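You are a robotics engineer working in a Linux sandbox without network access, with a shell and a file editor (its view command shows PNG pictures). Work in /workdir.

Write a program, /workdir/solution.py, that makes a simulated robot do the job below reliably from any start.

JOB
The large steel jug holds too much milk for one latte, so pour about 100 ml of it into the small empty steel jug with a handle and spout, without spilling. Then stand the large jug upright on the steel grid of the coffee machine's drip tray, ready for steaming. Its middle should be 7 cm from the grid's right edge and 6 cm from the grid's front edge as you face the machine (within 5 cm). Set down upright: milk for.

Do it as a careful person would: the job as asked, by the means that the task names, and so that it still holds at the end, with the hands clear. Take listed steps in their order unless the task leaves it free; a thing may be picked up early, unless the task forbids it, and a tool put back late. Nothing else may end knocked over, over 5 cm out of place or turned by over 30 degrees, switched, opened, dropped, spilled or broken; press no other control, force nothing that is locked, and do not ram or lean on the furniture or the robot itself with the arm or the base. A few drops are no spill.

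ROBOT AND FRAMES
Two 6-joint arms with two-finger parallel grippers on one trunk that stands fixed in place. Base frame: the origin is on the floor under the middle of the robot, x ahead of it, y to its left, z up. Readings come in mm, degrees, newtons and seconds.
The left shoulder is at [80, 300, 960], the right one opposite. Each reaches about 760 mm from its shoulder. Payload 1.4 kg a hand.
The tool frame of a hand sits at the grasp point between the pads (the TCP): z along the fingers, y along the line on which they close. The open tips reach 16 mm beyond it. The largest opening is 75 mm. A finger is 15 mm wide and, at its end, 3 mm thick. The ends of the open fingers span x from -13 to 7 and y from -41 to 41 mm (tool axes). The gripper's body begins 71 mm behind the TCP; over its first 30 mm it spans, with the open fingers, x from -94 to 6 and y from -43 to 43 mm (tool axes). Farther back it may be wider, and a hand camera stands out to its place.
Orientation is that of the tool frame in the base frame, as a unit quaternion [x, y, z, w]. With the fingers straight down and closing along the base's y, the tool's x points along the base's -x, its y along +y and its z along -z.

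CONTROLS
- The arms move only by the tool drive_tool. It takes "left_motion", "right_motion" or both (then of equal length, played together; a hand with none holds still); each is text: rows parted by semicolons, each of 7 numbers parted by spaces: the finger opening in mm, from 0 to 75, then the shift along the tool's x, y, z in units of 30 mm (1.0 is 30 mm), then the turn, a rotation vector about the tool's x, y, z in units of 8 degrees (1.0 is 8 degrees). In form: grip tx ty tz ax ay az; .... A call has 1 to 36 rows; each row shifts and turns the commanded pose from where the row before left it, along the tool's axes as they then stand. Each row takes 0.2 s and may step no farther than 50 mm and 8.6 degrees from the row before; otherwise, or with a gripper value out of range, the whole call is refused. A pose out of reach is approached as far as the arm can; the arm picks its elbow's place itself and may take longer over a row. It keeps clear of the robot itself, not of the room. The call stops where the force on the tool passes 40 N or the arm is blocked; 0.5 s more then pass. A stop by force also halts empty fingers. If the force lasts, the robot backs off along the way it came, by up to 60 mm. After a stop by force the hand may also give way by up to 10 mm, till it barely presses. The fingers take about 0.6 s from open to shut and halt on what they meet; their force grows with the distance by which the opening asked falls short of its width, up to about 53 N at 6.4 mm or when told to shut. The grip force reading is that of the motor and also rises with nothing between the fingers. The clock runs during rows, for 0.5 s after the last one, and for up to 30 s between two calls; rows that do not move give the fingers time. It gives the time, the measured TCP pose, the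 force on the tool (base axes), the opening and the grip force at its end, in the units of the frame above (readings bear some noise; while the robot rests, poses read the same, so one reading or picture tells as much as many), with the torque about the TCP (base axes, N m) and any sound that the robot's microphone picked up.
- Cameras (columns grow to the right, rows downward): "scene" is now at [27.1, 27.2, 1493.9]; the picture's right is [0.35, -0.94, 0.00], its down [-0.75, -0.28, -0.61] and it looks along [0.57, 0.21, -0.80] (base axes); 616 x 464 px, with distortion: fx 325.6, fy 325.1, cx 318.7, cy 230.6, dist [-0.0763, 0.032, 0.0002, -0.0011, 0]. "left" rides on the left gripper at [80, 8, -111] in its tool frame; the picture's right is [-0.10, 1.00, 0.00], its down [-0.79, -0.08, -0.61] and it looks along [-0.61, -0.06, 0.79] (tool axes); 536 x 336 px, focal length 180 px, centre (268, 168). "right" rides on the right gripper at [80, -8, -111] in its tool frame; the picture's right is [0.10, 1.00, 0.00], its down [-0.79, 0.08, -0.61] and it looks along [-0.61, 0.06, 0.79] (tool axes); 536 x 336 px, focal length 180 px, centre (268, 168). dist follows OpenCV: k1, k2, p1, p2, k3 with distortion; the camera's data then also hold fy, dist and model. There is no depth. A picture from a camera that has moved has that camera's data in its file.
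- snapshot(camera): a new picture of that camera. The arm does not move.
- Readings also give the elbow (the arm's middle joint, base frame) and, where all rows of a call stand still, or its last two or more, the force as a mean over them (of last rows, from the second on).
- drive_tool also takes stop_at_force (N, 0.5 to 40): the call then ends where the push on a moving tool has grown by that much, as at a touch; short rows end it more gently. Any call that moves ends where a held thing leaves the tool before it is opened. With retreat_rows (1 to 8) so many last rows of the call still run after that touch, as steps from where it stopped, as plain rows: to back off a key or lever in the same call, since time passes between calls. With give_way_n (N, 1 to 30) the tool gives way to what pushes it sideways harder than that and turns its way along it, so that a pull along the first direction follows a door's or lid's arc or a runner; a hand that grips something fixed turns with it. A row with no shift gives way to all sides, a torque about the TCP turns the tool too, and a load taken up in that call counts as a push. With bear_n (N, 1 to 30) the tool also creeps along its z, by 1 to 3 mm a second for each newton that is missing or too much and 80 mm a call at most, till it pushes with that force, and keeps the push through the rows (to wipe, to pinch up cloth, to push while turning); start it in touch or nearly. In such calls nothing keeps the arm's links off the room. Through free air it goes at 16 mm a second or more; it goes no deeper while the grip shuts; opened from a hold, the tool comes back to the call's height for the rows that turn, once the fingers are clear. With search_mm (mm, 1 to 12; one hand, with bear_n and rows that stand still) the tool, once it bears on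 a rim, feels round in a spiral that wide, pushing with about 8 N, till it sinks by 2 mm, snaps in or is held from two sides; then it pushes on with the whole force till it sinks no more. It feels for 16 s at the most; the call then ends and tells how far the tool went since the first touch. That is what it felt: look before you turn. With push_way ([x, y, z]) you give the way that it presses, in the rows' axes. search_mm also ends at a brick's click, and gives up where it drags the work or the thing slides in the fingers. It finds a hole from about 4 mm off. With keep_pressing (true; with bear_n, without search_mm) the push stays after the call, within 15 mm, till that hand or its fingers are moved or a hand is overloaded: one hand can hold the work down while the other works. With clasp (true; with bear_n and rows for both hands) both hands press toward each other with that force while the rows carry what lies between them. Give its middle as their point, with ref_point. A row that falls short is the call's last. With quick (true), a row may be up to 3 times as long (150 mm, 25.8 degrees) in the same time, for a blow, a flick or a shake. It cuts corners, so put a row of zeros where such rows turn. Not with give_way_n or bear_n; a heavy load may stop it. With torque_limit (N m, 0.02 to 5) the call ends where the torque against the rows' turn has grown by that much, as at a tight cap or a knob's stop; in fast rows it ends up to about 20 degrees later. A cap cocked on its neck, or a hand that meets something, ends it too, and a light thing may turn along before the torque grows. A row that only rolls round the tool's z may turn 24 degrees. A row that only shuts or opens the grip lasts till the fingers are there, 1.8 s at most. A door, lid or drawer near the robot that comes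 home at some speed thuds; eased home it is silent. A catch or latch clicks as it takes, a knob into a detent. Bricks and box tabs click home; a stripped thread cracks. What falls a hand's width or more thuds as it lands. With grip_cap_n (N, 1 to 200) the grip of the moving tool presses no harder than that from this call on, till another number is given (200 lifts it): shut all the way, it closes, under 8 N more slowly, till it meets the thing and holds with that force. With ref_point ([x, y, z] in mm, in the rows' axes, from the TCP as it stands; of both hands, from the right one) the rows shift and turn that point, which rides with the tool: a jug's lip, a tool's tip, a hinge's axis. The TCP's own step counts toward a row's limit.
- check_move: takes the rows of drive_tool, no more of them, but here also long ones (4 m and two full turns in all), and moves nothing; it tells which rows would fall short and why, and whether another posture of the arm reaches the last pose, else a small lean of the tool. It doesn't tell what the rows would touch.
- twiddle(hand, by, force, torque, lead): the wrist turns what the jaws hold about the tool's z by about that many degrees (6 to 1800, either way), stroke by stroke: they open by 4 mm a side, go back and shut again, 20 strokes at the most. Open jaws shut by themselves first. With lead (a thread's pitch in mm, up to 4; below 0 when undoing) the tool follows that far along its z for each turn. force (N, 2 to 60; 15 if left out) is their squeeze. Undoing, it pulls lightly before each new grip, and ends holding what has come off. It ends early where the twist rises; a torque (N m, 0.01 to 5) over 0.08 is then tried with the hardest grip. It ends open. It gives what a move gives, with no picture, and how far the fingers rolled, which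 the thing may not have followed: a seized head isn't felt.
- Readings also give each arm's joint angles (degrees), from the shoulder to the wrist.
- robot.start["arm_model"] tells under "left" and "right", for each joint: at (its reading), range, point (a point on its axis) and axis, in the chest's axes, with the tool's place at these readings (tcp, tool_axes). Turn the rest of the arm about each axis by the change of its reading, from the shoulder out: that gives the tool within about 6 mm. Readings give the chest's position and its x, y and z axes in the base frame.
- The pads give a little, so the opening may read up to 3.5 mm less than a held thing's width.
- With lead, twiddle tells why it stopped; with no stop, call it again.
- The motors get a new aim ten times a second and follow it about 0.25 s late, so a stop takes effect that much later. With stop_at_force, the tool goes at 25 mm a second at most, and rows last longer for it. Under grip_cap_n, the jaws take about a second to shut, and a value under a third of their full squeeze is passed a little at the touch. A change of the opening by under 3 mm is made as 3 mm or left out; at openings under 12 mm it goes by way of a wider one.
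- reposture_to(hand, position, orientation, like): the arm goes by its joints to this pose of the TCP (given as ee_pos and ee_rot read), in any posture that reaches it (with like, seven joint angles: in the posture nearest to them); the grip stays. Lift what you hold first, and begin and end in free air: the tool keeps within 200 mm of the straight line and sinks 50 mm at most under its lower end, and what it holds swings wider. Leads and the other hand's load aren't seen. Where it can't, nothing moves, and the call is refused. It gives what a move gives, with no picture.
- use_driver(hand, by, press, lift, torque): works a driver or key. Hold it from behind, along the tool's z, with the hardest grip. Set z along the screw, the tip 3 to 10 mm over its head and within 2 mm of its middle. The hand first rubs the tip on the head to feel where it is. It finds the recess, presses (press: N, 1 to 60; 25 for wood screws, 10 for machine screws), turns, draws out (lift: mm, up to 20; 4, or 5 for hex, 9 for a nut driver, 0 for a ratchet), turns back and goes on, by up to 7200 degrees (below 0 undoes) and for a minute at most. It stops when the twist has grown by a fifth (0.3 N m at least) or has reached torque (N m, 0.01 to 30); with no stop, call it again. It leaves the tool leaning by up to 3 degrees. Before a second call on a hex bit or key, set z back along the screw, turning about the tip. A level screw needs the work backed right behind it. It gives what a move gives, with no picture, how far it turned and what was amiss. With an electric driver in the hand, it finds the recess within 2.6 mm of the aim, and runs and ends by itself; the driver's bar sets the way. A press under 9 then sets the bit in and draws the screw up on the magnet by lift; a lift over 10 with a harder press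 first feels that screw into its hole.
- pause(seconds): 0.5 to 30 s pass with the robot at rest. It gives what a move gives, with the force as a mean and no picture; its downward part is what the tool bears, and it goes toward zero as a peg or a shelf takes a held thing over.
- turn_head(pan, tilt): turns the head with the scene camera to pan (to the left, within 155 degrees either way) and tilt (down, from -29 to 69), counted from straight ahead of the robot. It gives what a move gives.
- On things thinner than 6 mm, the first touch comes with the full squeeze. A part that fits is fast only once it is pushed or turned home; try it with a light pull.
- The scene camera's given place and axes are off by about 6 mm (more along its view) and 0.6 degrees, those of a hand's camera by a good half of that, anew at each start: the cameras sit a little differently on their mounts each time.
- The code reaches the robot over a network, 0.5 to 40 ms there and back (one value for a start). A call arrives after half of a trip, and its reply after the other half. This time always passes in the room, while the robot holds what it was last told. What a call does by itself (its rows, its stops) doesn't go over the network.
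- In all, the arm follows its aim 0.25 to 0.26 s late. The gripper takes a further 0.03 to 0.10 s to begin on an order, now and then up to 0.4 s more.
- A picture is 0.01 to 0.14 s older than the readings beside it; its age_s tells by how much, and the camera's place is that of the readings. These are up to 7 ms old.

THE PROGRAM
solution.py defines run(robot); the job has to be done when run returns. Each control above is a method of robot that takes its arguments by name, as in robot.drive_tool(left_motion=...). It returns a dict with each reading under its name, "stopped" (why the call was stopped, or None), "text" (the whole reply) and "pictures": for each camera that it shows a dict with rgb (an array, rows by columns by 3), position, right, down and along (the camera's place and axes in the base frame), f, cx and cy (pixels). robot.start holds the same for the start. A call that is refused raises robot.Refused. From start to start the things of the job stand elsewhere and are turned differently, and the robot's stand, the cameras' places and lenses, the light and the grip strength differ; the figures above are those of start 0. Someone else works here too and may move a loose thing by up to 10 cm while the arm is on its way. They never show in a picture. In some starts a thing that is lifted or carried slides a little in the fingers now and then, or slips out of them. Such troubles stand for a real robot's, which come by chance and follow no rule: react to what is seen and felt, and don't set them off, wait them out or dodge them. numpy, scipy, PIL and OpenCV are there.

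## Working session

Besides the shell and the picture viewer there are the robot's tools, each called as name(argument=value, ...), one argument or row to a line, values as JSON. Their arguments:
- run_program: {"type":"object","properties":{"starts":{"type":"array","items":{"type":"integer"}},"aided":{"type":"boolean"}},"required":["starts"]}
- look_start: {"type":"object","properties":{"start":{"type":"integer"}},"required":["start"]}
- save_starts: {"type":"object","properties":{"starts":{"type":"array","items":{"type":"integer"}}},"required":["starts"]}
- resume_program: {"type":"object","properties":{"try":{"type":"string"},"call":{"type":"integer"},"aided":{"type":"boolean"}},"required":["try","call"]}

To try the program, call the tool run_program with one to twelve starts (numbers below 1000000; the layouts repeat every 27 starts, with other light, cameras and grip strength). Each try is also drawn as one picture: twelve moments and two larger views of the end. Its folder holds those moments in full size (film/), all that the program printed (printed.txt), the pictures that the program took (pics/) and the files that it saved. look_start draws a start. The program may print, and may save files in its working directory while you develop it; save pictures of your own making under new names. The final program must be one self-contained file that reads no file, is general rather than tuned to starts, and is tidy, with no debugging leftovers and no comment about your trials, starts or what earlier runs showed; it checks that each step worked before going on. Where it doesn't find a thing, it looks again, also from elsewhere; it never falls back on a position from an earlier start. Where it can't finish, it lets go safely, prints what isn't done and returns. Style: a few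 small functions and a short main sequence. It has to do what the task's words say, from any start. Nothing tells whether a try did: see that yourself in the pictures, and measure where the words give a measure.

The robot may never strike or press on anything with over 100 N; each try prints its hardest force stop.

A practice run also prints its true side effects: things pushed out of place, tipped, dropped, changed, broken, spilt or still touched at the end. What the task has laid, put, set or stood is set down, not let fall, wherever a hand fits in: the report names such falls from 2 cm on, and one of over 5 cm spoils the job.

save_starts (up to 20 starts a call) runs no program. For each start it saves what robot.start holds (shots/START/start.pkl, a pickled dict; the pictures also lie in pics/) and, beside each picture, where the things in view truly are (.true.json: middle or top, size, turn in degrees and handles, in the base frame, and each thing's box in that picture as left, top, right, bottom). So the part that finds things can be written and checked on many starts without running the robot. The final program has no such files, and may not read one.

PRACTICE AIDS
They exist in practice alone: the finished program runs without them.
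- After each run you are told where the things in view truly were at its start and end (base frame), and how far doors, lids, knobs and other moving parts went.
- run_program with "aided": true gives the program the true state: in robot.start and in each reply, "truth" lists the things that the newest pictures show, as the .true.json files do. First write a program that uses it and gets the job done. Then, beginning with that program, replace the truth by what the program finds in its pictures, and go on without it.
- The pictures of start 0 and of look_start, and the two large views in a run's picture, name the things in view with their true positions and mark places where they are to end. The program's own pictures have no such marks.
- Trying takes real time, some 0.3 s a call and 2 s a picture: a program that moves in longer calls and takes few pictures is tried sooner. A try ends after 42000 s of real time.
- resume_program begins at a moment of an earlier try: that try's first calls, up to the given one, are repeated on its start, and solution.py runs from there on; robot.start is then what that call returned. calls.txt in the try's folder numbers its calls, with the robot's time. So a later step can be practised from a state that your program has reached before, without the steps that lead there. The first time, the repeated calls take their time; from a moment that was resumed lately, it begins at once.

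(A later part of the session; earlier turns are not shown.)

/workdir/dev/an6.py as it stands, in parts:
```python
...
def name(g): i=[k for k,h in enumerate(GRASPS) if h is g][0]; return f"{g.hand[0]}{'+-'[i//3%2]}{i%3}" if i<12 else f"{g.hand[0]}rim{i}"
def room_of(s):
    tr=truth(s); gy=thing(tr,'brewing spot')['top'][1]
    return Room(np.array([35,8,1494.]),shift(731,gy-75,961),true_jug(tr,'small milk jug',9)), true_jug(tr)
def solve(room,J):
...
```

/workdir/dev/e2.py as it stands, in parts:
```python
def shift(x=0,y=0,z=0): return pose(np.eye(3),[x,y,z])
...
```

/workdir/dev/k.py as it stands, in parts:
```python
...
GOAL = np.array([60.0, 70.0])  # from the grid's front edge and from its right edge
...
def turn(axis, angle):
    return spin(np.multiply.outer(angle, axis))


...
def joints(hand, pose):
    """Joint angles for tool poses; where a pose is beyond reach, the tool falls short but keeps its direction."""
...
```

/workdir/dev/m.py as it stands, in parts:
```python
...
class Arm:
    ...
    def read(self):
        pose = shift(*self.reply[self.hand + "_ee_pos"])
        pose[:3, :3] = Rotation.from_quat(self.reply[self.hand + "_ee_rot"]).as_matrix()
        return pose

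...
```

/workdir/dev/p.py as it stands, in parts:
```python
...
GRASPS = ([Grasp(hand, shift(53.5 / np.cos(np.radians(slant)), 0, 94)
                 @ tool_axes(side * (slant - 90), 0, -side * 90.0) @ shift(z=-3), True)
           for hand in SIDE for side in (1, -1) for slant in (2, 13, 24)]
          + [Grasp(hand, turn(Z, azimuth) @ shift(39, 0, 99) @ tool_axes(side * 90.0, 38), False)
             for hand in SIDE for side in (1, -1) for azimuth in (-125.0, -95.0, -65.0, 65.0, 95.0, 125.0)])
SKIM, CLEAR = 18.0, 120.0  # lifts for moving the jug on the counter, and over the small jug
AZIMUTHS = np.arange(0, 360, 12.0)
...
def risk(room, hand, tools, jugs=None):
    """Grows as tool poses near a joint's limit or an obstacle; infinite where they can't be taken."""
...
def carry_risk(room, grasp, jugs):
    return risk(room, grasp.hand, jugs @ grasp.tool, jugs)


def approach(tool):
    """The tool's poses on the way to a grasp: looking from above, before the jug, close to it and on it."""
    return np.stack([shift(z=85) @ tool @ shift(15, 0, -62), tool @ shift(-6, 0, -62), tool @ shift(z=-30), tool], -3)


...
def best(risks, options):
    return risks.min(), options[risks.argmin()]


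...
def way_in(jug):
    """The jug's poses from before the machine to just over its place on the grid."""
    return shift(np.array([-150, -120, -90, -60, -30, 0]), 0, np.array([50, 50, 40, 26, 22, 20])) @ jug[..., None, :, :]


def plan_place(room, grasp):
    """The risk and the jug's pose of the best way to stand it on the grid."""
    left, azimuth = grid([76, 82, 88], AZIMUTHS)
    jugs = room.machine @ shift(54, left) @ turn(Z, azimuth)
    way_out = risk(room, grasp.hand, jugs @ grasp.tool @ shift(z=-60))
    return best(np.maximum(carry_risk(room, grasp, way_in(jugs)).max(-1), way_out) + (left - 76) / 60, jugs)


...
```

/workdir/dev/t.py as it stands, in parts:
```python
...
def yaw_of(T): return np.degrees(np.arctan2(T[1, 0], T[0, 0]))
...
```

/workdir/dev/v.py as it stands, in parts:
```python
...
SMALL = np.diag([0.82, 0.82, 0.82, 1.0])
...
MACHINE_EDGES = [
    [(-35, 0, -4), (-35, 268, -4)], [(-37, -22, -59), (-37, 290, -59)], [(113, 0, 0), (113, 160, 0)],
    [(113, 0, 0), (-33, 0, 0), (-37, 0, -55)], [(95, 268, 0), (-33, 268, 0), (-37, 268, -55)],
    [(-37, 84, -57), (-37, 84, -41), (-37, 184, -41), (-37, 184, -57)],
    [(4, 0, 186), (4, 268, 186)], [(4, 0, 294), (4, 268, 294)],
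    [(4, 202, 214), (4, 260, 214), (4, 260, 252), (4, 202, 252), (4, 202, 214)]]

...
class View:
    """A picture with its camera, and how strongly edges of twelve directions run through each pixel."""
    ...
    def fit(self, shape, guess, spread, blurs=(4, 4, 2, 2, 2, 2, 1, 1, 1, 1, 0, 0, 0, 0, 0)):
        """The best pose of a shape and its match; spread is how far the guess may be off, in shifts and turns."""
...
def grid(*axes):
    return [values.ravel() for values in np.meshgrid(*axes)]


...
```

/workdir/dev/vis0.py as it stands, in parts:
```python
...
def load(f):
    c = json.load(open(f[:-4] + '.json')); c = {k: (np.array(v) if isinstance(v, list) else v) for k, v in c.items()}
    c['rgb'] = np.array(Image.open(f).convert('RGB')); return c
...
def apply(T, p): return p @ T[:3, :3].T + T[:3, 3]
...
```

```bash
cd /workdir/dev; cat j.py; cat spy.py
```

```text
from m import *


# ---------------------------------------------------------------- the job

class Job:
    """The robot's arms and what it has found out so far."""

    def __init__(self, robot):
        self.robot, self.arms = robot, {hand: Arm(robot, hand) for hand in SIDE}
        self.room = self.jug = self.hold = None
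        self.volume, self.poured, self.lead, self.steepest = USUAL_FILL, 0.0, POUR_LEAD, 0.0
        self.tipped = self.placed = False

    def view(self, camera="scene"):
        return View(self.robot.snapshot(camera=camera)["pictures"][camera])


def weight_of(volume):
    return EMPTY_WEIGHT + 0.0101 * volume


def travel(job, arm, tool):
    arm.leave(weight_of(job.volume))
    arm.trim = np.zeros(6)
    room = job.room and job.room._replace(large=None if job.hold else job.jug)
    arm.follow(route(room, arm.hand, arm.want, tool, job.hold.grasp.tool if arm.holding else None))


def carry(job, jug):
    travel(job, job.hold.arm, job.hold.tools(jug))
    job.hold.arm.settle(5)


def clear_view(job):
    """Swings both arms out to the sides; a jug that is still held stays upright."""
    if job.hold and not job.hold.arm.holding:
        job.hold = None
    for arm in job.arms.values():
        if arm.opening == 0 and not (job.hold and job.hold.arm is arm):
            arm.release()
        side = SIDE[arm.hand]
        tool = shift(225, 535 * side, 1130) @ tool_axes(55 * side, 55)
        if arm.holding:
            held = job.hold.grasp.tool
            tool = shift(260, 600 * side, 1150) @ turn(Z, 55 * side - azimuth_of(held[:, 2])) @ unshifted(held)
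        if not np.allclose(arm.want, tool, atol=0.1):
            travel(job, arm, tool)
        if arm.miss > 15:
            arm.take_stock()


def survey(job):
    """Finds the machine and the jugs that stand on the counter, turning the head until it sees them."""
    clear_view(job)
    for pan, tilt in HEAD_POSES:
        job.robot.turn_head(pan=pan, tilt=tilt)
        job.robot.pause(seconds=0.5)
        view = job.view()
        machine, machine_match = find_machine(view)
        jugs = find_jugs(view, machine, [SMALL] if job.hold else [SMALL, np.eye(4)])
        if min(machine_match, *(match for _, match in jugs)) > STANDING_MATCH:
            job.room, job.jug = Room(view.eye, machine, jugs[0][0] @ inverse(SMALL)), None if job.hold else jugs[1][0]
            return
    raise Setback("the two jugs and the coffee machine aren't all in sight")


def sight_jug(job, arm, expected, spread, limit):
    """Finds the standing jug with the hand's camera, within a limit of where it is expected."""
    seen, match = job.view(arm.hand).fit(jug_outline, inverse(arm.fix) @ expected, spread)
    if match < CLOSE_MATCH:
        raise Setback("the jug isn't where it stood")
    arm.calibrate(seen)
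    jug = arm.fix @ seen
    if np.linalg.norm(jug[:2, 3] - expected[:2, 3]) > limit:
        raise Setback("the jug has moved")
    return jug


def pick_up(job, grasp):
    """Homes in on the jug with the hand's camera, pinches it and lifts it just off the counter."""
    arm = job.arms[grasp.hand]
    look = approach(job.jug @ grasp.tool)[0]
    travel(job, arm, look)
    arm.settle(5)
    jug = sight_jug(job, arm, job.jug, [16, 16, 12, 3, 3, 5], 45)
    before = approach(jug @ grasp.tool)[1]
    arm.way_out = [look]
    arm.go(before)
    arm.settle(5)
    *_, close, pinch = approach(sight_jug(job, arm, jug, [3, 3, 3, 1.5, 1.5, 2], 14) @ grasp.tool)
    arm.way_out = [before, look]
    arm.go(close, mm=7)
    arm.settle()
    arm.go(pinch, mm=5)
    if arm.miss > 10:
        raise Setback("the fingers are caught on the jug")
    arm.grip(0)
    if not arm.holding:
        raise Setback("the fingers missed the jug")
    job.hold = Hold(arm, grasp, job.jug)
    arm.way_out = [shift(z=carrying_height(grasp)) @ arm.at]
    arm.go(shift(z=SKIM) @ arm.at, mm=2, weight=weight_of(job.volume))


def carrying_height(grasp):
    return CLEAR if grasp.by_handle else 50


def set_down(job, place):
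    """Lowers the jug from just above a place, leaves its weight to that, and lets go."""
    hold, arm = job.hold, job.hold.arm
    arm.go(hold.tools(shift(z=4) @ place), mm=2.5, rest=0)
    arm.follow(line(arm.want, hold.tools(shift(z=-3) @ place), mm=0.7), weight=0.0)
    if hold.jug[2, 3] < place[2, 3] - 25:
        raise Setback("nothing bears the jug there")
    job.jug, job.hold = place, None
    arm.release()


def move_over(job, station):
    """Moves the jug low over the counter and stands it there."""
    arm = job.hold.arm
    arm.way_out = []
    arm.follow(joint_path(arm.hand, [arm.want, job.hold.tools(shift(z=SKIM) @ station)]))
    arm.way_out = [shift(z=50) @ arm.want]
    set_down(job, station)


def stand_aside(job, goal_risks):
    """Stands the carried jug on the counter where another grasp can take it on."""
    hold, lift = job.hold, shift(z=carrying_height(job.hold.grasp))
    stations, onward = plan_stations(job.room, job.room.small, goal_risks)
    lowering = carry_risk(job.room, hold.grasp, lift @ stations) + pick_risk(job.room, hold.grasp, stations)
    risk_ahead, station = best(lowering + onward, stations)
    if risk_ahead == np.inf:
        raise Setback("there is no free place for the jug")
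    carry(job, lift @ station)
    hold.arm.way_out = [hold.arm.want]
    hold.arm.go(hold.tools(shift(z=SKIM) @ station))
    set_down(job, station)


def take_hold(job, goal_risk):
    """Gets the jug into a grasp that serves a goal, turning it on the counter first where need be."""
    for _ in range(6):
        if job.hold and goal_risk(job.room, job.hold.grasp) < np.inf:
            return
        goal_risks = [goal_risk(job.room, grasp) for grasp in GRASPS]
        if job.hold:
            stand_aside(job, goal_risks)
        else:
            risk_ahead, grasp, station = plan_grasp(job.room, job.jug, goal_risks)
            if risk_ahead == np.inf:
                raise Setback("no hand can get at the jug")
            pick_up(job, grasp)
            if station is None:
                return
            move_over(job, station)
        survey(job)
    raise Setback("the jug didn't come into the right grasp")


def pour_risk(room, grasp):
    if not grasp.by_handle:
        return np.inf
    return plan_pour(room, grasp)[0] + plan_gauge(room, grasp)[0] + min(place_risk(room, grasp), 6)


def place_risk(room, grasp):
    return plan_place(room, grasp)[0] if grasp.by_handle else np.inf


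def gauge(job):
    """Shows the jug to the head camera, reads how much milk it holds, and books what has left it."""
    hold = job.hold
    carry(job, plan_gauge(job.room, hold.grasp)[1])
    job.robot.pause(seconds=1.0)
    view = job.view()
    volume, contrast = milk_volume(view, hold.find(view, 18))
    if contrast < MILK_CONTRAST:
        raise Setback("the milk's level can't be made out")
    if job.tipped:
        job.poured += job.volume - volume
        job.lead = job.steepest - tilt_for(volume)
        print(f"Poured so far: {job.poured:.0f} ml")
    job.volume, job.tipped, hold.arm.weight = volume, False, weight_of(volume)


def aim_at_small(job):
    """Checks that the small jug still stands where it did, and corrects the held jug's place by the same picture."""
    hold, stood, view = job.hold, job.room.small @ SMALL, job.view()
    centres, radii = hold.balls()
    shape = partly_hidden(jug_outline, stood, np.r_[centres, apply(hold.jug, [25 * Z, 55 * Z, 85 * Z])], np.r_[radii, 45, 45, 45])
    small, match = view.fit(shape, stood, [5, 5, 0, 0, 0, 4], (2, 1, 1, 1, 0, 0, 0))
    if match < HELD_MATCH or np.linalg.norm(small[:2, 3] - stood[:2, 3]) > 10:
        raise Setback("the small jug isn't where it stood")
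    hold.find(view)


def tip(job, ready, steepest, volume_after):
    """Tilts the jug over the small one, first to just short of pouring, then on, and back."""
    hold, arm = job.hold, job.hold.arm
    azimuth = plan_pour(job.room, hold.grasp)[1]

    def tools(first, last, per_row, margin):
        tilts = np.linspace(first, last, int(abs(last - first) / per_row) + 2)
        return hold.tools(pour_poses(job.room.small, azimuth, tilts, margin))

    carry(job, pour_poses(job.room.small, azimuth, 0.0, 32))
    aim_at_small(job)
    arm.way_out = [arm.want]
    arm.follow(tools(0, ready, 2.5, 28))
    arm.settle(5)
    aim_at_small(job)
    arm.go(tools(ready, ready, 1, 14)[0], mm=5)
    arm.settle(4)
    job.tipped, job.steepest = True, steepest
    arm.follow(tools(ready, steepest, 0.8, 14), weight=weight_of(volume_after), rest=POUR_ROWS)
    arm.follow(np.vstack([tools(steepest, ready, 3, 14), tools(ready, 0, 3.5, 28)]))
    arm.way_out = []


def pour(job):
    """Pours in rounds and reads the level after each; the first falls short on purpose and shows how the jug pours."""
    for _ in range(8):
        take_hold(job, pour_risk)
        gauge(job)
        if job.poured > PORTION - SHORTFALL:
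            return
        if pour_risk(job.room, job.hold.grasp) < np.inf:
            volume_after = job.volume - (PORTION - job.poured) * (0.55 if job.poured < 20 else 1.0)
            ready = tilt_for(job.volume) + min(job.lead - POUR_LEAD, 0) - 5
            tip(job, ready, max(tilt_for(volume_after) + job.lead, job.steepest + 1.3), volume_after)
    raise Setback("the milk doesn't run")


def stand_on_grid(job):
    """Carries the jug to the machine, corrects its place there by a picture, and sets it down on the grid."""
    hold, arm = job.hold, job.hold.arm
    carry(job, plan_showing(job.room, hold.grasp, plan_place(job.room, hold.grasp)[1]))
    hold.find(job.view())
    risk_ahead, target = plan_place(job.room, hold.grasp)
    if risk_ahead == np.inf:
        raise Setback("the jug has turned too far in the fingers")
    way = way_in(target)
    arm.follow(joint_path(arm.hand, [arm.want, *hold.tools(way[:2])]))
    arm.settle(5)
    arm.way_out = list(hold.tools(way[[5, 3, 1]]))
    arm.follow(np.vstack([line(a, b, mm=8) for a, b in zip(hold.tools(way[1:]), hold.tools(way[2:]))]))
    set_down(job, target)
    job.placed = True
    back = arm.way_out[0]
    arm.way_out = [back, shift(-60, 0, 30) @ back]


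def stands_on_grid(job):
    clear_view(job)
    jug, match = job.view().fit(jug_outline, job.jug, [12, 12, 0, 0, 0, 8])
    off = apply(inverse(job.room.machine), [jug[:3, 3]])[0, :2] - GOAL
    return match > STANDING_MATCH and np.linalg.norm(off) < 45


def give_up(job):
    try:
        clear_view(job)
        if job.hold:
            stand_aside(job, np.zeros(len(GRASPS)))
            clear_view(job)
    except Setback as problem:
        print("Can't clear the hands:", problem)
    if job.poured < PORTION - SHORTFALL:
        print(f"Not done: only about {job.poured:.0f} of {PORTION:.0f} ml are poured.")
    print("Not done: the large jug isn't seen standing on the grid.")


def run(robot):
    job = Job(robot)
    for _ in range(ATTEMPTS):
        try:
            if not job.placed:
                survey(job)
                if job.poured <= PORTION - SHORTFALL:
                    pour(job)
                take_hold(job, place_risk)
                stand_on_grid(job)
            if stands_on_grid(job):
                print(f"Done: about {job.poured:.0f} ml are poured, and the large jug stands on the grid.")
                return
            break
        except Setback as problem:
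            print("Looking again:", problem)
    give_up(job)


import pickle, time
np.set_printoptions(suppress=True, linewidth=200, precision=1)
LOG = []
class Spy:
    def __init__(s, robot): s.robot = robot; s.start = robot.start; s.Refused = robot.Refused
    def __getattr__(s, name):
        def call(**kw):
            r = getattr(s.robot, name)(**kw)
            LOG.append(dict(call=name, kw=kw, r={k: v for k, v in r.items() if k != 'pictures'}))
            return r
        return call
def _wrap(owner, name, what):
    f = owner[name] if isinstance(owner, dict) else getattr(owner, name)
    def g(*a, **k):
        LOG.append(dict(call='>' + name)); out = f(*a, **k); LOG.append(dict(call='<' + name, **what(a, out))); return out
    if isinstance(owner, dict): owner[name] = g
    else: setattr(owner, name, g)
_wrap(View, 'fit', lambda a, o: dict(shape=a[1].__name__ if a[1].__name__!='outline' else ('bare_masked' if abs(np.linalg.norm(a[2][:3,0])-1)<.01 else 'small_masked'), pts=apply(o[0], a[1](a[0].eye_in(o[0]))[0]).astype(np.float32) if len(LOG)<1e9 else 0, guess=a[2], spread=a[3], pose=o[0], match=o[1]))
_wrap(globals(), 'milk_volume', lambda a, o: dict(jug=a[1], out=o))
_wrap(globals(), 'find_jugs', lambda a, o: dict(machine=a[1], out=o))
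_wrap(globals(), 'plan_grasp', lambda a, o: dict(risk=o[0], grasp=o[1] and [i for i,g in enumerate(GRASPS) if g is o[1]][0], station=o[2]))
_wrap(globals(), 'tip', lambda a, o: dict(args=a[1:], reached=a[0].steepest, small=a[0].room.small))
for _n in ('pick_up', 'set_down', 'stand_on_grid', 'stand_aside'): _wrap(globals(), _n, lambda a, o: dict(target=a[0].jug, tool=a[0].hold and a[0].hold.grasp.tool.copy(), offset=a[0].hold and a[0].hold.offset.copy()))
_wrap(Arm, 'calibrate', lambda a, o: dict(hand=a[0].hand, bias=a[0].bias.copy(), jug=a[0].fix @ a[1]))
_wrap(Hold, 'find', lambda a, o: dict(tool=a[0].grasp.tool.copy(), offset=a[0].offset.copy(), jug=a[0].jug))
_wrap(Job, '__init__', lambda a, o: globals().update(JOB=a[0]) or {})
def peek(job):
    """dev only: look into the small jug with a hand camera"""
    if job.hold or not job.placed: return
    s = job.room.small[:3, 3]; opts = []
    for hand in SIDE:
        cam = np.array([80, 8 * SIDE[hand], -111.]); along = np.array([-.61, -.06 * SIDE[hand], .79])
        for az in np.arange(-90, 91, 15.):
            for roll in (0, 180, 90, -90):
                for pitch in (10, 25, 40, 55, 70, 85):
                    T = tool_axes(az, pitch, roll); d = T[:3, :3] @ along
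                    for el in (62,):
                        h = d[:2] / np.linalg.norm(d[:2]); ray = np.r_[h * np.cos(np.radians(el)), -np.sin(np.radians(el))]
                        ang = np.degrees(np.arccos(ray @ d)); inT = T[:3, :3].T @ ray
                        if ang > 32 or inT[0] < -.5: continue
                        opts.append((hand, shift(*(s + 86 * Z - 135 * ray - T[:3, :3] @ cam)) @ T))
    room = job.room
    rs = [risk(room, h, T[None])[0] + (30 / max(clearance(room, *arm_balls(h, joints(h, T))), 1)) ** 2 + 2 * (not job.arms[h].bias.any()) for h, T in opts]
    if min(rs) > 6: return print('no peek')
    h, T = opts[int(np.argmin(rs))]; arm = job.arms[h]
    travel(job, arm, shift(z=40) @ T); arm.go(T); arm.settle(5); v = job.view(h)
    J, m = v.fit(jug_outline, inverse(arm.fix) @ room.small @ SMALL, [14, 14, 8, 2, 2, 5])
    LOG.append(dict(call='peek', pose=J, fix=arm.fix))
    J = J.copy(); out = milk_volume(v, J)
    print('PEEK', round(m, 2), round(out[0] * .82 ** 3), round(out[1], 3))
    arm.go(shift(z=60) @ T)
_run = run
def run(robot):
    try:
        _run(Spy(robot))
        try: peek(JOB)
        except Setback as e: print('peek failed', e)
    finally: pickle.dump(LOG, open('log.pkl', 'wb'))
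```

```bash
cd /workdir/dev; cat an6.py; cat pl.py; ls ../shots | head -50; ls /workdir | head -80
```

```text
from t import *
from p import *
import sys
def name(g): i=[k for k,h in enumerate(GRASPS) if h is g][0]; return f"{g.hand[0]}{'+-'[i//3%2]}{i%3}" if i<12 else f"{g.hand[0]}rim{i}"
def room_of(s):
    tr=truth(s); gy=thing(tr,'brewing spot')['top'][1]
    return Room(np.array([35,8,1494.]),shift(731,gy-75,961),true_jug(tr,'small milk jug',9)), true_jug(tr)
def solve(room,J):
    P=[plan_pour(room,g) for g in GRASPS[:12]]; M=[plan_gauge(room,g) for g in GRASPS[:12]]; Q=[plan_place(room,g) for g in GRASPS[:12]]
    goal=[p[0]+m[0]+min(q[0],6) for p,m,q in zip(P,M,Q)]+[np.inf]*24; out=''
    for k in range(4):
        r,g,st=plan_grasp(room,J,goal)
        if r==np.inf: return out+' FAIL'
        i=[k for k,h in enumerate(GRASPS) if h is g][0]
        out+=f' {name(g)}({pick_risk(room,g,J):.1f})'
        if r==np.inf: return out+' FAIL'
        if st is None: return out+f' pour {P[i][0]:.1f}@{P[i][1]} gauge {M[i][0]:.1f}@{yaw_of(M[i][1]):.0f} place {Q[i][0]:.1f}@{yaw_of(Q[i][1]):.0f},{Q[i][1][1,3]-room.machine[1,3]:.0f} best {min(q[0] for q in Q):.1f}'
        J=st; out+=f'->{st[:2,3].round()},{yaw_of(st):.0f}'
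    return out
if __name__=='__main__':
  if len(sys.argv)>1:
    rng=np.random.default_rng(int(sys.argv[1])); n=0
    for k in range(150):
        s=k%27; room,J=room_of(s); a=rng.uniform(0,7); d=shift(*(rng.uniform(50,100)*np.array([np.cos(a),np.sin(a)])))
        if k%2: J=d@J@turn(Z,rng.uniform(-20,20))
        else: room=room._replace(small=d@room.small)
        if min(J[0,3],room.small[0,3])<380 or max(J[0,3],room.small[0,3])>640 or np.linalg.norm(J[:2,3]-room.small[:2,3])<130: continue
        o=solve(room,J); n+=1
        if 'FAIL' in o or 'best inf' in o or o.count('->')>2 or 'pour 9' in o or 'gauge 8' in o: print(s,J[:2,3].round(),round(yaw_of(J)),room.small[:2,3].round(),o)
    print(n); sys.exit()
  for s in range(27):
    room,J=room_of(s); t0=time.time(); print(s,solve(room,J),round(time.time()-t0,1))
from t import *
from p import *
import sys
np.set_printoptions(suppress=True,precision=0,linewidth=200)
for run in sys.argv[1:]:
    L=pickle.load(open(f'../runs/{run}/log.pkl','rb')); tr=None; M=None; first=None
    for e in L:
        if 'r' in e:
            t=[t for t in e['r'].get('truth',[]) if t['name']=='milk jug']
            if t: tr=t[0]
            if 'left_ee_pos' in e['r']: last=e['r']
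            if e['call']=='drive_tool' and float(list(e['kw'].values())[0].split()[0])==0: h=list(e['kw'])[0][:-7]; held=e['r']
        if e['call']=='<find_jugs':
            M=e['machine']
            if first is None and tr: first=apply(e['out'][1][0],[[10.5,0,55]])[0]-tr['centre']
        if e['call']=='<find' and tr: fe=apply(e['jug'],[[10.5,0,55]])[0]-tr['centre']; H=e
        if e['call']=='<stand_on_grid':
            tg=apply(e['target'],[[10.5,0,55]])[0]
            print(run,'survey err',first,'machine',M[:2,3],'show err',fe,'target',tg,'true',tr['centre'],tr['yaw'],'d',tr['centre']-tg,'elbow',held[h+'_joint angles'][3],h)
0
1
10
11
12
13
14
15
16
17
18
19
2
20
21
22
23
24
25
26
3
4
5
6
7
8
9
dev
pics
runs
shots
solution.py
start0
```

```bash
cd /workdir/dev; cat t.py; ls ../runs | tr '\n' ' '; python3 pl.py $(ls ../runs | grep -E '^01[45]'); cat > an7.py <<'E'
from an6 import *
np.set_printoptions(suppress=True,precision=1,linewidth=200)
for s in (0,1,2,3):
    room,J=room_of(s); print('start',s,room.machine[:2,3])
    for g in GRASPS[:12]:
        out=name(g)
        for depth in (54,60,66,72):
            left, azimuth = grid([70,76, 82, 88], AZIMUTHS)
            jugs = room.machine @ shift(depth, left) @ turn(Z, azimuth)
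            way_out = risk(room, g.hand, jugs @ g.tool @ shift(z=-60))
            r=np.maximum(carry_risk(room, g, way_in(jugs)).max(-1), way_out) + (left - 76) / 60
            i=r.argmin(); a=joints(g.hand,jugs[i]@g.tool)
            out+=f' | {depth}: {r[i]:.1f} l{left[i]} az{azimuth[i]:.0f} el{a[2]:.0f}'
        print(out)
E
python3 an7.py
```

```text
from v import *
from dbg import *
import json, glob, os
from PIL import Image
from mont import montage
def load(f):
    c = json.load(open(f[:-4] + '.json')); c = {k: (np.array(v) if isinstance(v, list) else v) for k, v in c.items()}
    c['rgb'] = np.array(Image.open(f).convert('RGB')); return c
def rd(r, h):
    T = shift(*r[h + '_ee_pos']); T[:3, :3] = Rotation.from_quat(r[h + '_ee_rot']).as_matrix(); return T
def shots(run):
    """(picture file, snapshot reply, last move reply)"""
    L = pickle.load(open(run + '/log.pkl', 'rb')); fs = sorted(f for f in glob.glob(run + '/pics/*.png') if not os.path.basename(f).startswith('000')); out = []; last = None
    for e in L:
        if e['call'] == 'snapshot': out.append((fs[len(out)], e['r'], last))
        elif 'left_ee_pos' in e['r']: last = e['r']
    return out
def draw(pic, ptsets, z=4, size=None, centre=None, gamma=.8):
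    us = [project(pic, p) for p in ptsets]; u = np.vstack(us)
    if size is None: size = int((u.max(0) - u.min(0)).max() + 24)
    c = (((u.min(0) + u.max(0)) / 2 if centre is None else np.array(centre)) - size / 2).astype(int)
    if z > 20: z = z / size
    im = np.array(Image.fromarray(pic['rgb']).crop((*c, *(c + size))).point(lambda v: 255 * (v / 255) ** gamma).resize((int(size * z), int(size * z)), Image.BICUBIC))
    for uu, col in zip(us, [(255, 0, 0), (0, 255, 0), (0, 120, 255), (255, 255, 0)] * 5):
        for q in (uu - c + .5) * z - .5: cv2.circle(im, tuple(int(a) for a in q * 8), 9, col, -1, cv2.LINE_AA, 3)
    return im
def rv(A): return np.degrees(Rotation.from_matrix(A[:3, :3]).as_rotvec())
def mid(J): return apply(J, [[0, 0, 70.]])[0]
def project(pic, p):
    v = View.__new__(View); v.picture = pic; v.eye = np.array(pic['position'], float); return np.stack(v.pixels(p), -1)
def ol(view, shape, T): return apply(T, shape(view.eye_in(T))[0])
def yaw_of(T): return np.degrees(np.arctan2(T[1, 0], T[0, 0]))
def truth(s): return dict(truth=json.load(open(f'/workdir/shots/{s % 27}/pics/000_scene.true.json'))['things'])
003_start0 004_start14 005_start0 006_start0 006_start1 006_start10 006_start11 006_start2 006_start3 006_start4 006_start5 006_start6 006_start7 006_start8 006_start9 007_start22 008_start22 008_start3 009_start22 010_start22 011_start3 012_start3 013_start1 013_start22 013_start3 014_start1 014_start12 014_start14 014_start6 015_start0 015_start11 015_start13 015_start2 015_start4 015_start5 016_start11 017_start11 018_start11 019_start11 020_start11 021_start11 022_start11 023_start11 024_start22 025_start11 026_start11 027_start11 028_start11 029_start0 030_start11 031_start11 032_start11 033_start11 034_start11 035_start11 014_start1 survey err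 [20. -2.  0.] machine [ 753. -253.] show err [ 21. -11.  -2.] target [ 800. -172. 1016.] true [773.0, -166.0, 1016.0] -99.0 d [-27.   6.   0.] elbow 64.7 right
014_start12 survey err [ 2. -6.  0.] machine [725.  39.] show err [ 4. -5. -1.] target [ 775.  135. 1016.] true [769.0, 139.0, 1016.0] 131.0 d [-6.  4.  0.] elbow 66.3 left
014_start14 survey err [5. 8. 0.] machine [732.  49.] show err [17.  3. -0.] target [ 781.  135. 1016.] true [764.0, 135.0, 1016.0] 123.0 d [-17.   0.   0.] elbow 56.0 left
014_start6 survey err [9. 3. 0.] machine [729.  53.] show err [13. 12. -3.] target [ 777.  145. 1016.] true [763.0, 129.0, 1016.0] 115.0 d [-14. -16.   0.] elbow 72.5 left
015_start0 survey err [15.  9.  0.] machine [744.  60.] show err [14. 13. -1.] target [ 792.  147. 1016.] true [775.0, 133.0, 1016.0] 112.0 d [-17. -14.   0.] elbow 54.8 left
015_start11 survey err [7. 6. 0.] machine [736.   1.] show err [18.  6. -0.] target [ 784.   81. 1016.] true [755.0, 66.0, 1016.0] -135.0 d [-29. -15.   0.] elbow 71.6 left
015_start13 survey err [1. 1. 0.] machine [ 727. -248.] show err [7. 3. 0.] target [ 774. -168. 1016.] true [760.0, -173.0, 1016.0] -138.0 d [-14.  -5.   0.] elbow 73.6 right
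015_start2 survey err [3. 7. 0.] machine [732.  50.] show err [ 9.  7. -3.] target [ 778.  130. 1016.] true [765.0, 123.0, 1016.0] -133.0 d [-13.  -7.   0.] elbow 71.4 left
015_start4 survey err [16. -0.  0.] machine [750.  49.] show err [25.  3. -4.] target [ 800.  142. 1016.] true [773.0, 142.0, 1016.0] 112.0 d [-27.   0.   0.] elbow 64.4 left
start 0 [731.  47.]
l+0 | 54: 0.7 l82 az120 el60 | 60: 0.9 l82 az120 el56 | 66: 1.8 l76 az120 el51 | 72: inf l70 az0 el27
l+1 | 54: 1.0 l82 az108 el56 | 60: 1.5 l82 az108 el53 | 66: 2.6 l76 az108 el47 | 72: inf l70 az0 el27
l+2 | 54: 2.3 l82 az96 el52 | 60: 4.1 l76 az96 el46 | 66: inf l70 az0 el27 | 72: inf l70 az0 el27
l-0 | 54: 0.9 l88 az228 el65 | 60: 1.1 l88 az228 el62 | 66: 2.5 l88 az228 el59 | 72: inf l70 az0 el27
l-1 | 54: inf l70 az0 el27 | 60: inf l70 az0 el27 | 66: inf l70 az0 el27 | 72: inf l70 az0 el27
l-2 | 54: inf l70 az0 el27 | 60: inf l70 az0 el27 | 66: inf l70 az0 el27 | 72: inf l70 az0 el27
r+0 | 54: inf l70 az0 el27 | 60: inf l70 az0 el27 | 66: inf l70 az0 el27 | 72: inf l70 az0 el27
r+1 | 54: inf l70 az0 el27 | 60: inf l70 az0 el27 | 66: inf l70 az0 el27 | 72: inf l70 az0 el27
r+2 | 54: inf l70 az0 el27 | 60: inf l70 az0 el27 | 66: inf l70 az0 el27 | 72: inf l70 az0 el27
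r-0 | 54: inf l70 az0 el27 | 60: inf l70 az0 el27 | 66: inf l70 az0 el27 | 72: inf l70 az0 el27
r-1 | 54: inf l70 az0 el27 | 60: inf l70 az0 el27 | 66: inf l70 az0 el27 | 72: inf l70 az0 el27
r-2 | 54: inf l70 az0 el27 | 60: inf l70 az0 el27 | 66: inf l70 az0 el27 | 72: inf l70 az0 el27
start 1 [ 731. -253.]
l+0 | 54: inf l70 az0 el27 | 60: inf l70 az0 el27 | 66: inf l70 az0 el27 | 72: inf l70 az0 el27
l+1 | 54: inf l70 az0 el27 | 60: inf l70 az0 el27 | 66: inf l70 az0 el27 | 72: inf l70 az0 el27
l+2 | 54: inf l70 az0 el27 | 60: inf l70 az0 el27 | 66: inf l70 az0 el27 | 72: inf l70 az0 el27
l-0 | 54: inf l70 az0 el27 | 60: inf l70 az0 el27 | 66: inf l70 az0 el27 | 72: inf l70 az0 el27
l-1 | 54: inf l70 az0 el27 | 60: inf l70 az0 el27 | 66: inf l70 az0 el27 | 72: inf l70 az0 el27
l-2 | 54: inf l70 az0 el27 | 60: inf l70 az0 el27 | 66: inf l70 az0 el27 | 72: inf l70 az0 el27
r+0 | 54: 0.6 l76 az144 el64 | 60: 0.9 l82 az120 el64 | 66: 1.8 l76 az120 el62 | 72: inf l70 az0 el27
r+1 | 54: 0.6 l76 az132 el61 | 60: 0.9 l76 az132 el58 | 66: 1.8 l76 az120 el58 | 72: inf l70 az0 el27
r+2 | 54: 1.1 l76 az132 el48 | 60: 1.4 l70 az132 el44 | 66: 1.9 l76 az120 el50 | 72: inf l70 az0 el27
r-0 | 54: 1.1 l88 az228 el56 | 60: 1.2 l88 az228 el52 | 66: 2.7 l88 az228 el48 | 72: inf l70 az0 el27
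r-1 | 54: inf l70 az0 el27 | 60: inf l70 az0 el27 | 66: inf l70 az0 el27 | 72: inf l70 az0 el27
r-2 | 54: inf l70 az0 el27 | 60: inf l70 az0 el27 | 66: inf l70 az0 el27 | 72: inf l70 az0 el27
start 2 [731.  47.]
l+0 | 54: 0.7 l82 az120 el60 | 60: 0.9 l82 az120 el56 | 66: 1.8 l76 az120 el51 | 72: inf l70 az0 el27
l+1 | 54: 1.0 l82 az108 el56 | 60: 1.5 l82 az108 el53 | 66: 2.6 l76 az108 el47 | 72: inf l70 az0 el27
l+2 | 54: 2.3 l82 az96 el52 | 60: 4.1 l76 az96 el46 | 66: inf l70 az0 el27 | 72: inf l70 az0 el27
l-0 | 54: 0.9 l88 az228 el65 | 60: 1.1 l88 az228 el62 | 66: 2.5 l88 az228 el59 | 72: inf l70 az0 el27
l-1 | 54: inf l70 az0 el27 | 60: inf l70 az0 el27 | 66: inf l70 az0 el27 | 72: inf l70 az0 el27
l-2 | 54: inf l70 az0 el27 | 60: inf l70 az0 el27 | 66: inf l70 az0 el27 | 72: inf l70 az0 el27
r+0 | 54: inf l70 az0 el27 | 60: inf l70 az0 el27 | 66: inf l70 az0 el27 | 72: inf l70 az0 el27
r+1 | 54: inf l70 az0 el27 | 60: inf l70 az0 el27 | 66: inf l70 az0 el27 | 72: inf l70 az0 el27
r+2 | 54: inf l70 az0 el27 | 60: inf l70 az0 el27 | 66: inf l70 az0 el27 | 72: inf l70 az0 el27
r-0 | 54: inf l70 az0 el27 | 60: inf l70 az0 el27 | 66: inf l70 az0 el27 | 72: inf l70 az0 el27
r-1 | 54: inf l70 az0 el27 | 60: inf l70 az0 el27 | 66: inf l70 az0 el27 | 72: inf l70 az0 el27
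r-2 | 54: inf l70 az0 el27 | 60: inf l70 az0 el27 | 66: inf l70 az0 el27 | 72: inf l70 az0 el27
start 3 [731.  47.]
l+0 | 54: 0.7 l82 az120 el60 | 60: 0.9 l82 az120 el56 | 66: 1.8 l76 az120 el51 | 72: inf l70 az0 el27
l+1 | 54: 1.0 l82 az108 el56 | 60: 1.5 l82 az108 el53 | 66: 2.6 l76 az108 el47 | 72: inf l70 az0 el27
l+2 | 54: 2.3 l82 az96 el52 | 60: 4.1 l76 az96 el46 | 66: inf l70 az0 el27 | 72: inf l70 az0 el27
l-0 | 54: 0.9 l88 az228 el65 | 60: 1.1 l88 az228 el62 | 66: 2.5 l88 az228 el59 | 72: inf l70 az0 el27
l-1 | 54: inf l70 az0 el27 | 60: inf l70 az0 el27 | 66: inf l70 az0 el27 | 72: inf l70 az0 el27
l-2 | 54: inf l70 az0 el27 | 60: inf l70 az0 el27 | 66: inf l70 az0 el27 | 72: inf l70 az0 el27
r+0 | 54: inf l70 az0 el27 | 60: inf l70 az0 el27 | 66: inf l70 az0 el27 | 72: inf l70 az0 el27
r+1 | 54: inf l70 az0 el27 | 60: inf l70 az0 el27 | 66: inf l70 az0 el27 | 72: inf l70 az0 el27
r+2 | 54: inf l70 az0 el27 | 60: inf l70 az0 el27 | 66: inf l70 az0 el27 | 72: inf l70 az0 el27
r-0 | 54: inf l70 az0 el27 | 60: inf l70 az0 el27 | 66: inf l70 az0 el27 | 72: inf l70 az0 el27
r-1 | 54: inf l70 az0 el27 | 60: inf l70 az0 el27 | 66: inf l70 az0 el27 | 72: inf l70 az0 el27
r-2 | 54: inf l70 az0 el27 | 60: inf l70 az0 el27 | 66: inf l70 az0 el27 | 72: inf l70 az0 el27
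```

```bash
cd /workdir/dev; cat dbg.py | head -40; cat > an8.py <<'E'
from an6 import *
np.set_printoptions(suppress=True,precision=1,linewidth=200)
rows=[]
for s in range(27):
    room,J=room_of(s); v=View(load(f'/workdir/shots/{s}/pics/000_scene.png'))
    M,m=v.fit(machine_outline,room.machine,[12,12,0,0,0,1.5],(2,2,1,1,1,0,0))
    A,a=v.fit(jug_outline,J,[10,10,0,0,0,4],(2,2,1,1,1,0,0)); B,b=v.fit(jug_outline,room.small@SMALL,[10,10,0,0,0,4],(2,2,1,1,1,0,0))
    def ang(P,Q,h):
        e=v.eye; f=lambda p: np.degrees([np.arctan2(np.hypot(*(p[:2]-e[:2])),e[2]-p[2]),np.arctan2(p[1]-e[1],p[0]-e[0])])
        return f(apply(P,[h])[0])-f(apply(Q,[h])[0])
    r=np.r_[ang(M,room.machine,[0,130,0]),m,ang(A,J,[0,0,70]),a,ang(B,room.small@SMALL,[0,0,70]),b]; rows.append(r)
    print(s,M[:2,3]-room.machine[:2,3],round(yaw_of(M),1),A[:2,3]-J[:2,3],B[:2,3]-room.small[:2,3],r.round(2).tolist())
R=np.array(rows); ok=(R[:,2]>.3)&(R[:,5]>.3); print((R[ok,0]-R[ok,3]).mean(),(R[ok,0]-R[ok,3]).std(),(R[ok,1]-R[ok,4]).mean(),(R[ok,1]-R[ok,4]).std(), R[ok].mean(0).tolist())
E
python3 an8.py
```

```text
from m import *
import pickle, time
np.set_printoptions(suppress=True, linewidth=200, precision=1)
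LOG = []
class Spy:
    def __init__(s, robot): s.robot = robot; s.start = robot.start; s.Refused = robot.Refused; s.last = robot.start
    def __getattr__(s, name):
        def call(**kw):
            r = getattr(s.robot, name)(**kw); s.last = r
            LOG.append(dict(call=name, kw=kw, r={k: v for k, v in r.items() if k != 'pictures'}))
            return r
        return call
def thing(r, name):
    t = [t for t in r['truth'] if t['name'] == name]
    return t[0] if t else None
def true_jug(r, name='milk jug', off=10.5):
    t = thing(r, name)
    return shift(*t['centre'][:2], COUNTER) @ turn(Z, t['yaw']) @ shift(-off)
def show(arm, tag=''):
    d = arm.at[:3, 3] - arm.want[:3, 3]; a = np.degrees(Rotation.from_matrix(arm.at[:3, :3] @ arm.want[:3, :3].T).as_rotvec())
    print(tag, len(LOG), 't', arm.reply['clock'], 'off', d, a, 'trim', arm.trim, 'open', arm.reply[arm.hand + '_opening'])
def snap(robot, cam): return robot.snapshot(camera=cam)['pictures'][cam]
def run(robot):
    try: main(Spy(robot))
    finally: pickle.dump(LOG, open('log.pkl', 'wb'))
0 [10.1 17.9] -0.2 [13.7 12.8] [ 6.4 16.7] [0.53, 1.19, 0.47, 0.86, 1.99, 0.43, 0.61, 1.24, 0.38]
1 [22.9 -1.2] 0.5 [18.2 -2.7] [19.   0.1] [0.84, 0.15, 0.48, 1.19, 0.7, 0.39, 1.04, 0.17, 0.41]
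2 [-0.4  4.3] 0.4 [2.2 5.7] [0.7 9.3] [-0.01, 0.36, 0.45, 0.12, 0.62, 0.4, 0.35, 1.01, 0.43]
3 [10.8 -1.4] 0.5 [13.3  1.5] [10.1  2.8] [0.35, -0.28, 0.44, 0.67, 0.31, 0.41, 0.71, -0.08, 0.47]
4 [18.4  2.3] -0.3 [16.4 -0.8] [12.6  3.7] [0.73, -0.11, 0.52, 0.91, 0.05, 0.43, 0.83, -0.44, 0.37]
5 [23.9 17.1] -0.4 [18.5 15.2] [13.1 16.5] [1.07, 0.85, 0.43, 1.02, 1.19, 0.34, 1.29, 0.75, 0.35]
6 [4.5 4.3] 0.1 [4.2 4.2] [ 4.4 12.5] [0.19, 0.26, 0.47, 0.18, 0.51, 0.42, 0.42, 0.84, 0.37]
7 [-18.3  -7.7] 0.3 [-8.4 -1.7] [-13.4 -11.5] [-0.79, -0.23, 0.43, -0.53, -0.33, 0.46, -0.95, -0.24, 0.33]
8 [ 5.4 -2.7] 0.1 [6.4 2. ] [8.5 4.8] [0.18, -0.29, 0.5, 0.37, 0.31, 0.46, 0.5, 0.18, 0.44]
9 [-3.5  4. ] 0.1 [-2.5  6.5] [-5.1  6.9] [-0.1, 0.38, 0.46, -0.18, 0.75, 0.44, -0.02, 0.77, 0.34]
10 [13.  -1.1] -0.1 [13.2 -0.1] [10.7  3. ] [0.49, -0.33, 0.48, 0.81, -0.16, 0.4, 0.61, -0.47, 0.34]
11 [8.4 4.7] -0.1 [7.2 5.3] [7.6 8.8] [0.37, 0.25, 0.51, 0.39, 0.89, 0.43, 0.58, 0.64, 0.44]
12 [-1.5 -7.6] -1.0 [ 0.6 -6.6] [ 1.1 -6.9] [-0.04, -0.61, 0.47, 0.02, -0.94, 0.45, -0.14, -0.61, 0.32]
13 [-0.7  6. ] 0.8 [1.9 3.5] [2.9 6.2] [-0.13, 0.46, 0.45, -0.03, 0.41, 0.41, 0.15, 0.6, 0.39]
14 [ 2.3 -1.1] -0.4 [3.6 6.3] [6.8 3.8] [0.11, -0.14, 0.41, 0.37, 0.71, 0.4, 0.35, 0.15, 0.36]
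15 [-4.3  0.9] -0.3 [-3.   2.3] [-6.6  0. ] [-0.13, 0.13, 0.43, -0.16, 0.31, 0.43, -0.32, 0.22, 0.43]
16 [-1.8 -4.3] -0.7 [-0.6 -3.3] [-0.2 -1.8] [-0.05, -0.34, 0.48, -0.04, -0.41, 0.43, -0.05, -0.19, 0.4]
17 [ 4.5 -2.6] 0.3 [ 2.9 -3. ] [3.4 2. ] [0.13, -0.28, 0.45, 0.15, -0.33, 0.4, 0.23, -0.05, 0.3]
18 [ 1.5 16. ] -0.2 [ 1.6 16.3] [ 4.3 16.2] [0.21, 1.2, 0.42, 0.18, 2.18, 0.41, 0.61, 1.15, 0.32]
19 [-7.5  1.5] -0.4 [-9.4  4.2] [-3.5  7.5] [-0.25, 0.21, 0.39, -0.49, 0.59, 0.41, 0.11, 1.04, 0.33]
20 [ 3.7 -0.4] -0.3 [3.8 4. ] [5.4 2.7] [0.17, -0.1, 0.45, 0.14, 0.52, 0.43, 0.3, 0.08, 0.38]
21 [15.9  0.2] 0.9 [13.2  2.3] [17.5  4.7] [0.53, -0.18, 0.47, 0.81, 0.43, 0.45, 0.83, -0.1, 0.41]
22 [ 7.7 -7.7] 0.7 [ 6.6 -7.8] [ -9.7 -19.5] [0.16, -0.72, 0.5, 0.37, -0.82, 0.43, -1.05, -1.16, 0.25]
23 [ 2.  -4.1] 0.1 [ 7.  -1.5] [3.6 0.2] [0.03, -0.35, 0.43, 0.48, -0.17, 0.47, 0.19, -0.27, 0.41]
24 [-0.9 -0.4] -0.2 [-0.3  4.8] [-1.7  4. ] [-0.02, -0.02, 0.4, 0.01, 0.67, 0.42, 0.02, 0.39, 0.36]
25 [-3.5  5.4] -0.3 [-0.5  5.2] [ 0.3 12.7] [-0.06, 0.47, 0.45, -0.1, 0.68, 0.38, 0.37, 0.96, 0.29]
26 [13.2 -3.5] 0.3 [16.1 -1.8] [15.3  1.8] [0.42, -0.52, 0.47, 0.92, 0.1, 0.44, 0.74, -0.43, 0.43]
-0.1298963689883284 0.17913663210741615 -0.3454225482480946 0.3305688328192356 [0.1825991406532047, 0.0527780208394094, 0.4565391065897765, 0.3124955096415331, 0.39820056908750395, 0.4207105139891307, 0.3077971689418617, 0.22813893303081723, 0.37178066924766257]
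```

```bash
cd /workdir/dev; mkdir -p bak015; cp k.py v.py p.py m.py j.py spy.py bak015/; python3 - <<'E'
import re
def sub(f,a,b):
    s=open(f).read(); assert s.count(a)==1,(f,a,s.count(a)); open(f,'w').write(s.replace(a,b))
sub('v.py','''    [(-35, 0, -4), (-35, 268, -4)], [(-37, -22, -59), (-37, 290, -59)], [(113, 0, 0), (113, 160, 0)],
    [(113, 0, 0), (-33, 0, 0), (-37, 0, -55)], [(95, 268, 0), (-33, 268, 0), (-37, 268, -55)],
    [(-37, 84, -57), (-37, 84, -41), (-37, 184, -41), (-37, 184, -57)],
    [(4, 0, 186), (4, 268, 186)], [(4, 0, 294), (4, 268, 294)],
    [(4, 202, 214), (4, 260, 214), (4, 260, 252), (4, 202, 252), (4, 202, 214)]]''',
'''    [(-39, 0, -4), (-39, 268, -4)], [(-41, -22, -59), (-41, 290, -59)], [(109, 0, 0), (109, 160, 0)],
    [(109, 0, 0), (-37, 0, 0), (-41, 0, -55)], [(91, 268, 0), (-37, 268, 0), (-41, 268, -55)],
    [(-41, 84, -57), (-41, 84, -41), (-41, 184, -41), (-41, 184, -57)],
    [(0, 0, 186), (0, 268, 186)], [(0, 0, 294), (0, 268, 294)],
    [(0, 202, 214), (0, 260, 214), (0, 260, 252), (0, 202, 252), (0, 202, 214)]]''')
sub('p.py','''    left, azimuth = grid([76, 82, 88], AZIMUTHS)
    jugs = room.machine @ shift(54, left) @ turn(Z, azimuth)
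    way_out = risk(room, grasp.hand, jugs @ grasp.tool @ shift(z=-60))
    return best(np.maximum(carry_risk(room, grasp, way_in(jugs)).max(-1), way_out) + (left - 76) / 60, jugs)''',
'''    short, aside, azimuth = grid([0, 6], [6, 12, 18], AZIMUTHS)
    jugs = room.machine @ shift(GOAL[0] - short, GOAL[1] + aside) @ turn(Z, azimuth)
    way_out = risk(room, grasp.hand, jugs @ grasp.tool @ shift(z=-60))
    return best(np.maximum(carry_risk(room, grasp, way_in(jugs)).max(-1), way_out) + short / 12 + aside / 60, jugs)''')
sub('p.py','''(-125.0, -95.0, -65.0, 65.0, 95.0, 125.0)])''','''(-132, -100, -67, -35, 35, 67, 100, 132)])''')
sub('p.py','''    return np.stack([shift(z=85) @ tool @ shift(15, 0, -62), tool @ shift(-6, 0, -62), tool @ shift(z=-30), tool], -3)''',
'''    looking = shift(z=85 + 90 * tool[..., 2, 2]) @ tool @ shift(15, 0, -62)
    return np.stack([looking, tool @ shift(-6, 0, -62), tool @ shift(z=-30), tool], -3)''')
sub('an6.py','[np.inf]*24','[np.inf]*(len(GRASPS)-12)')
E
cat > an9.py <<'E'
from an6 import *
from multiprocessing import Pool
def one(k):
    rng=np.random.default_rng(k); s=k%27; room,J=room_of(s)
    gain=rng.uniform(-.025,.045); side=rng.uniform(-15,15)
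    def p(T,yaw): return shift(gain*(T[0,3]-35)*(1 if yaw else 1.0),gain*T[1,3]+side)@T@turn(Z,rng.uniform(-yaw,yaw))
    room=room._replace(small=p(room.small,5),machine=p(room.machine,0)); J=p(J,5)
    return s,round(gain,3),J[:2,3].round(),round(yaw_of(J)),solve(room,J)
if __name__=='__main__':
    import re
    for s,g,j,y,o in sorted(Pool(2).map(one,range(27*int(sys.argv[1]))),key=lambda r:r[0]):
        big=[float(x) for x in re.findall(r'(?:\(|pour |gauge |place )([\d.]+|inf)',o)]
        if 'FAIL' in o or o.count('->')>1 or max(big)>7: print(s,g,j,y,o)
E
export OMP_NUM_THREADS=1 OPENBLAS_NUM_THREADS=1; python3 an6.py; timeout 500 python3 an9.py 6
```

```text
0  l-0(1.0)->[480. 103.],-72 r-1(0.7)->[420. -77.],-12 l+1(0.6) pour 1.1@84.0 gauge 0.3@12 place 1.6@108,82 best 1.0 8.2
1  rrim34(4.2)->[ 480. -188.],-120 r-0(1.8) pour 1.1@288.0 gauge 0.3@-12 place 1.3@-132,88 best 1.0 4.5
2  lrim20(4.2)->[480.   9.],156 r+2(0.7)->[ 480. -171.],48 l+0(0.3) pour 1.2@60.0 gauge 0.3@12 place 1.0@120,82 best 1.0 7.0
3  r+2(0.4)->[ 480. -227.],48 l+0(0.3) pour 1.2@60.0 gauge 0.3@12 place 1.0@120,82 best 1.0 4.8
4  l-1(0.6)->[480. 116.],-60 r-2(0.5)->[ 480. -124.],0 l+0(0.5) pour 1.2@72.0 gauge 0.3@12 place 1.0@120,82 best 1.0 6.4
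5  r+2(0.4)->[ 480. -142.],60 l+0(0.4) pour 1.3@60.0 gauge 0.3@12 place 1.0@120,82 best 1.0 4.2
6  l+0(2.1) pour 1.1@96.0 gauge 0.3@12 place 1.0@120,82 best 1.0 2.2
7  l-2(0.7)->[480. 139.],-48 r-2(0.4)->[ 420. -101.],0 l+0(0.4) pour 1.1@96.0 gauge 0.3@12 place 1.0@120,82 best 1.0 8.7
8  l-2(0.6)->[480.  76.],-60 r-2(0.6)->[ 420. -164.],-12 l+0(0.8) pour 1.1@72.0 gauge 0.3@12 place 1.4@120,88 best 1.3 7.2
9  l+2(0.8) pour 1.8@84.0 gauge 0.3@0 place 2.9@96,82 best 1.0 2.7
10  r+1(0.4)->[ 480. -187.],60 l+0(0.4) pour 1.1@84.0 gauge 0.3@12 place 1.0@120,82 best 1.0 5.1
11  r-0(0.8) pour 1.0@312.0 gauge 0.3@-12 place inf@0,76 best 1.3 3.5
12  r-2(0.7)->[420. -38.],12 l+0(0.3) pour 1.0@96.0 gauge 0.3@12 place 1.0@120,82 best 1.0 5.7
13  r+2(0.7)->[ 480. -286.],36 l+2(0.3)->[ 420. -106.],-24 r-0(0.7) pour 1.1@288.0 gauge 0.3@-12 place 1.3@-132,88 best 1.0 5.5
14  lrim24(4.2)->[420.  69.],24 l+0(0.4) pour 1.1@84.0 gauge 0.3@12 place 1.4@120,76 best 1.4 5.1
15  r-2(0.3)->[420.  92.],24 l+0(0.6) pour 1.3@96.0 gauge 0.3@12 place 1.0@120,82 best 1.0 4.4
16  rrim28(4.2)->[ 480. -172.],48 l+0(0.3) pour 1.1@84.0 gauge 0.3@12 place 1.0@120,82 best 1.0 4.6
17  r-2(0.8)->[420. -84.],0 l+0(0.5) pour 1.1@84.0 gauge 0.3@12 place 1.0@120,82 best 1.0 6.1
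18  r+2(0.9)->[ 480. -203.],48 l+0(0.3) pour 1.2@60.0 gauge 0.3@12 place 1.0@120,82 best 1.0 5.5
19  l+0(0.7) pour 1.2@72.0 gauge 0.3@12 place 1.4@120,88 best 1.3 3.6
20  r-2(0.7)->[ 420. -146.],-12 l+0(1.0) pour 1.0@84.0 gauge 0.3@12 place 1.4@120,88 best 1.3 6.3
21  r-0(1.1)->[420.  24.],0 l+1(0.6) pour 1.2@84.0 gauge 0.3@12 place 2.0@108,88 best 1.3 7.5
22  l+0(0.4) pour 1.1@96.0 gauge 0.3@12 place 1.0@120,82 best 1.0 4.1
23  r-2(1.4)->[480. -58.],0 l+0(0.9) pour 1.4@60.0 gauge 0.3@12 place 1.0@120,82 best 1.0 6.4
24  l-0(1.7)->[480. 115.],-72 r-1(0.7)->[420. 115.],12 l+1(0.8) pour 1.1@96.0 gauge 0.3@12 place 1.4@120,76 best 1.0 9.3
25  r+0(1.8)->[ 480. -314.],60 l+0(0.5) pour 1.1@108.0 gauge 0.3@12 place 1.0@120,82 best 1.0 6.4
26  l-1(0.6)->[480.  86.],-72 r-2(1.0)->[420.  26.],12 l+1(0.5) pour 1.1@84.0 gauge 0.3@12 place 1.6@108,82 best 1.0 6.9
Still running in the background as job /tmp/bash_jobs.1000/9bc8557ba55c (pid 1934).
```

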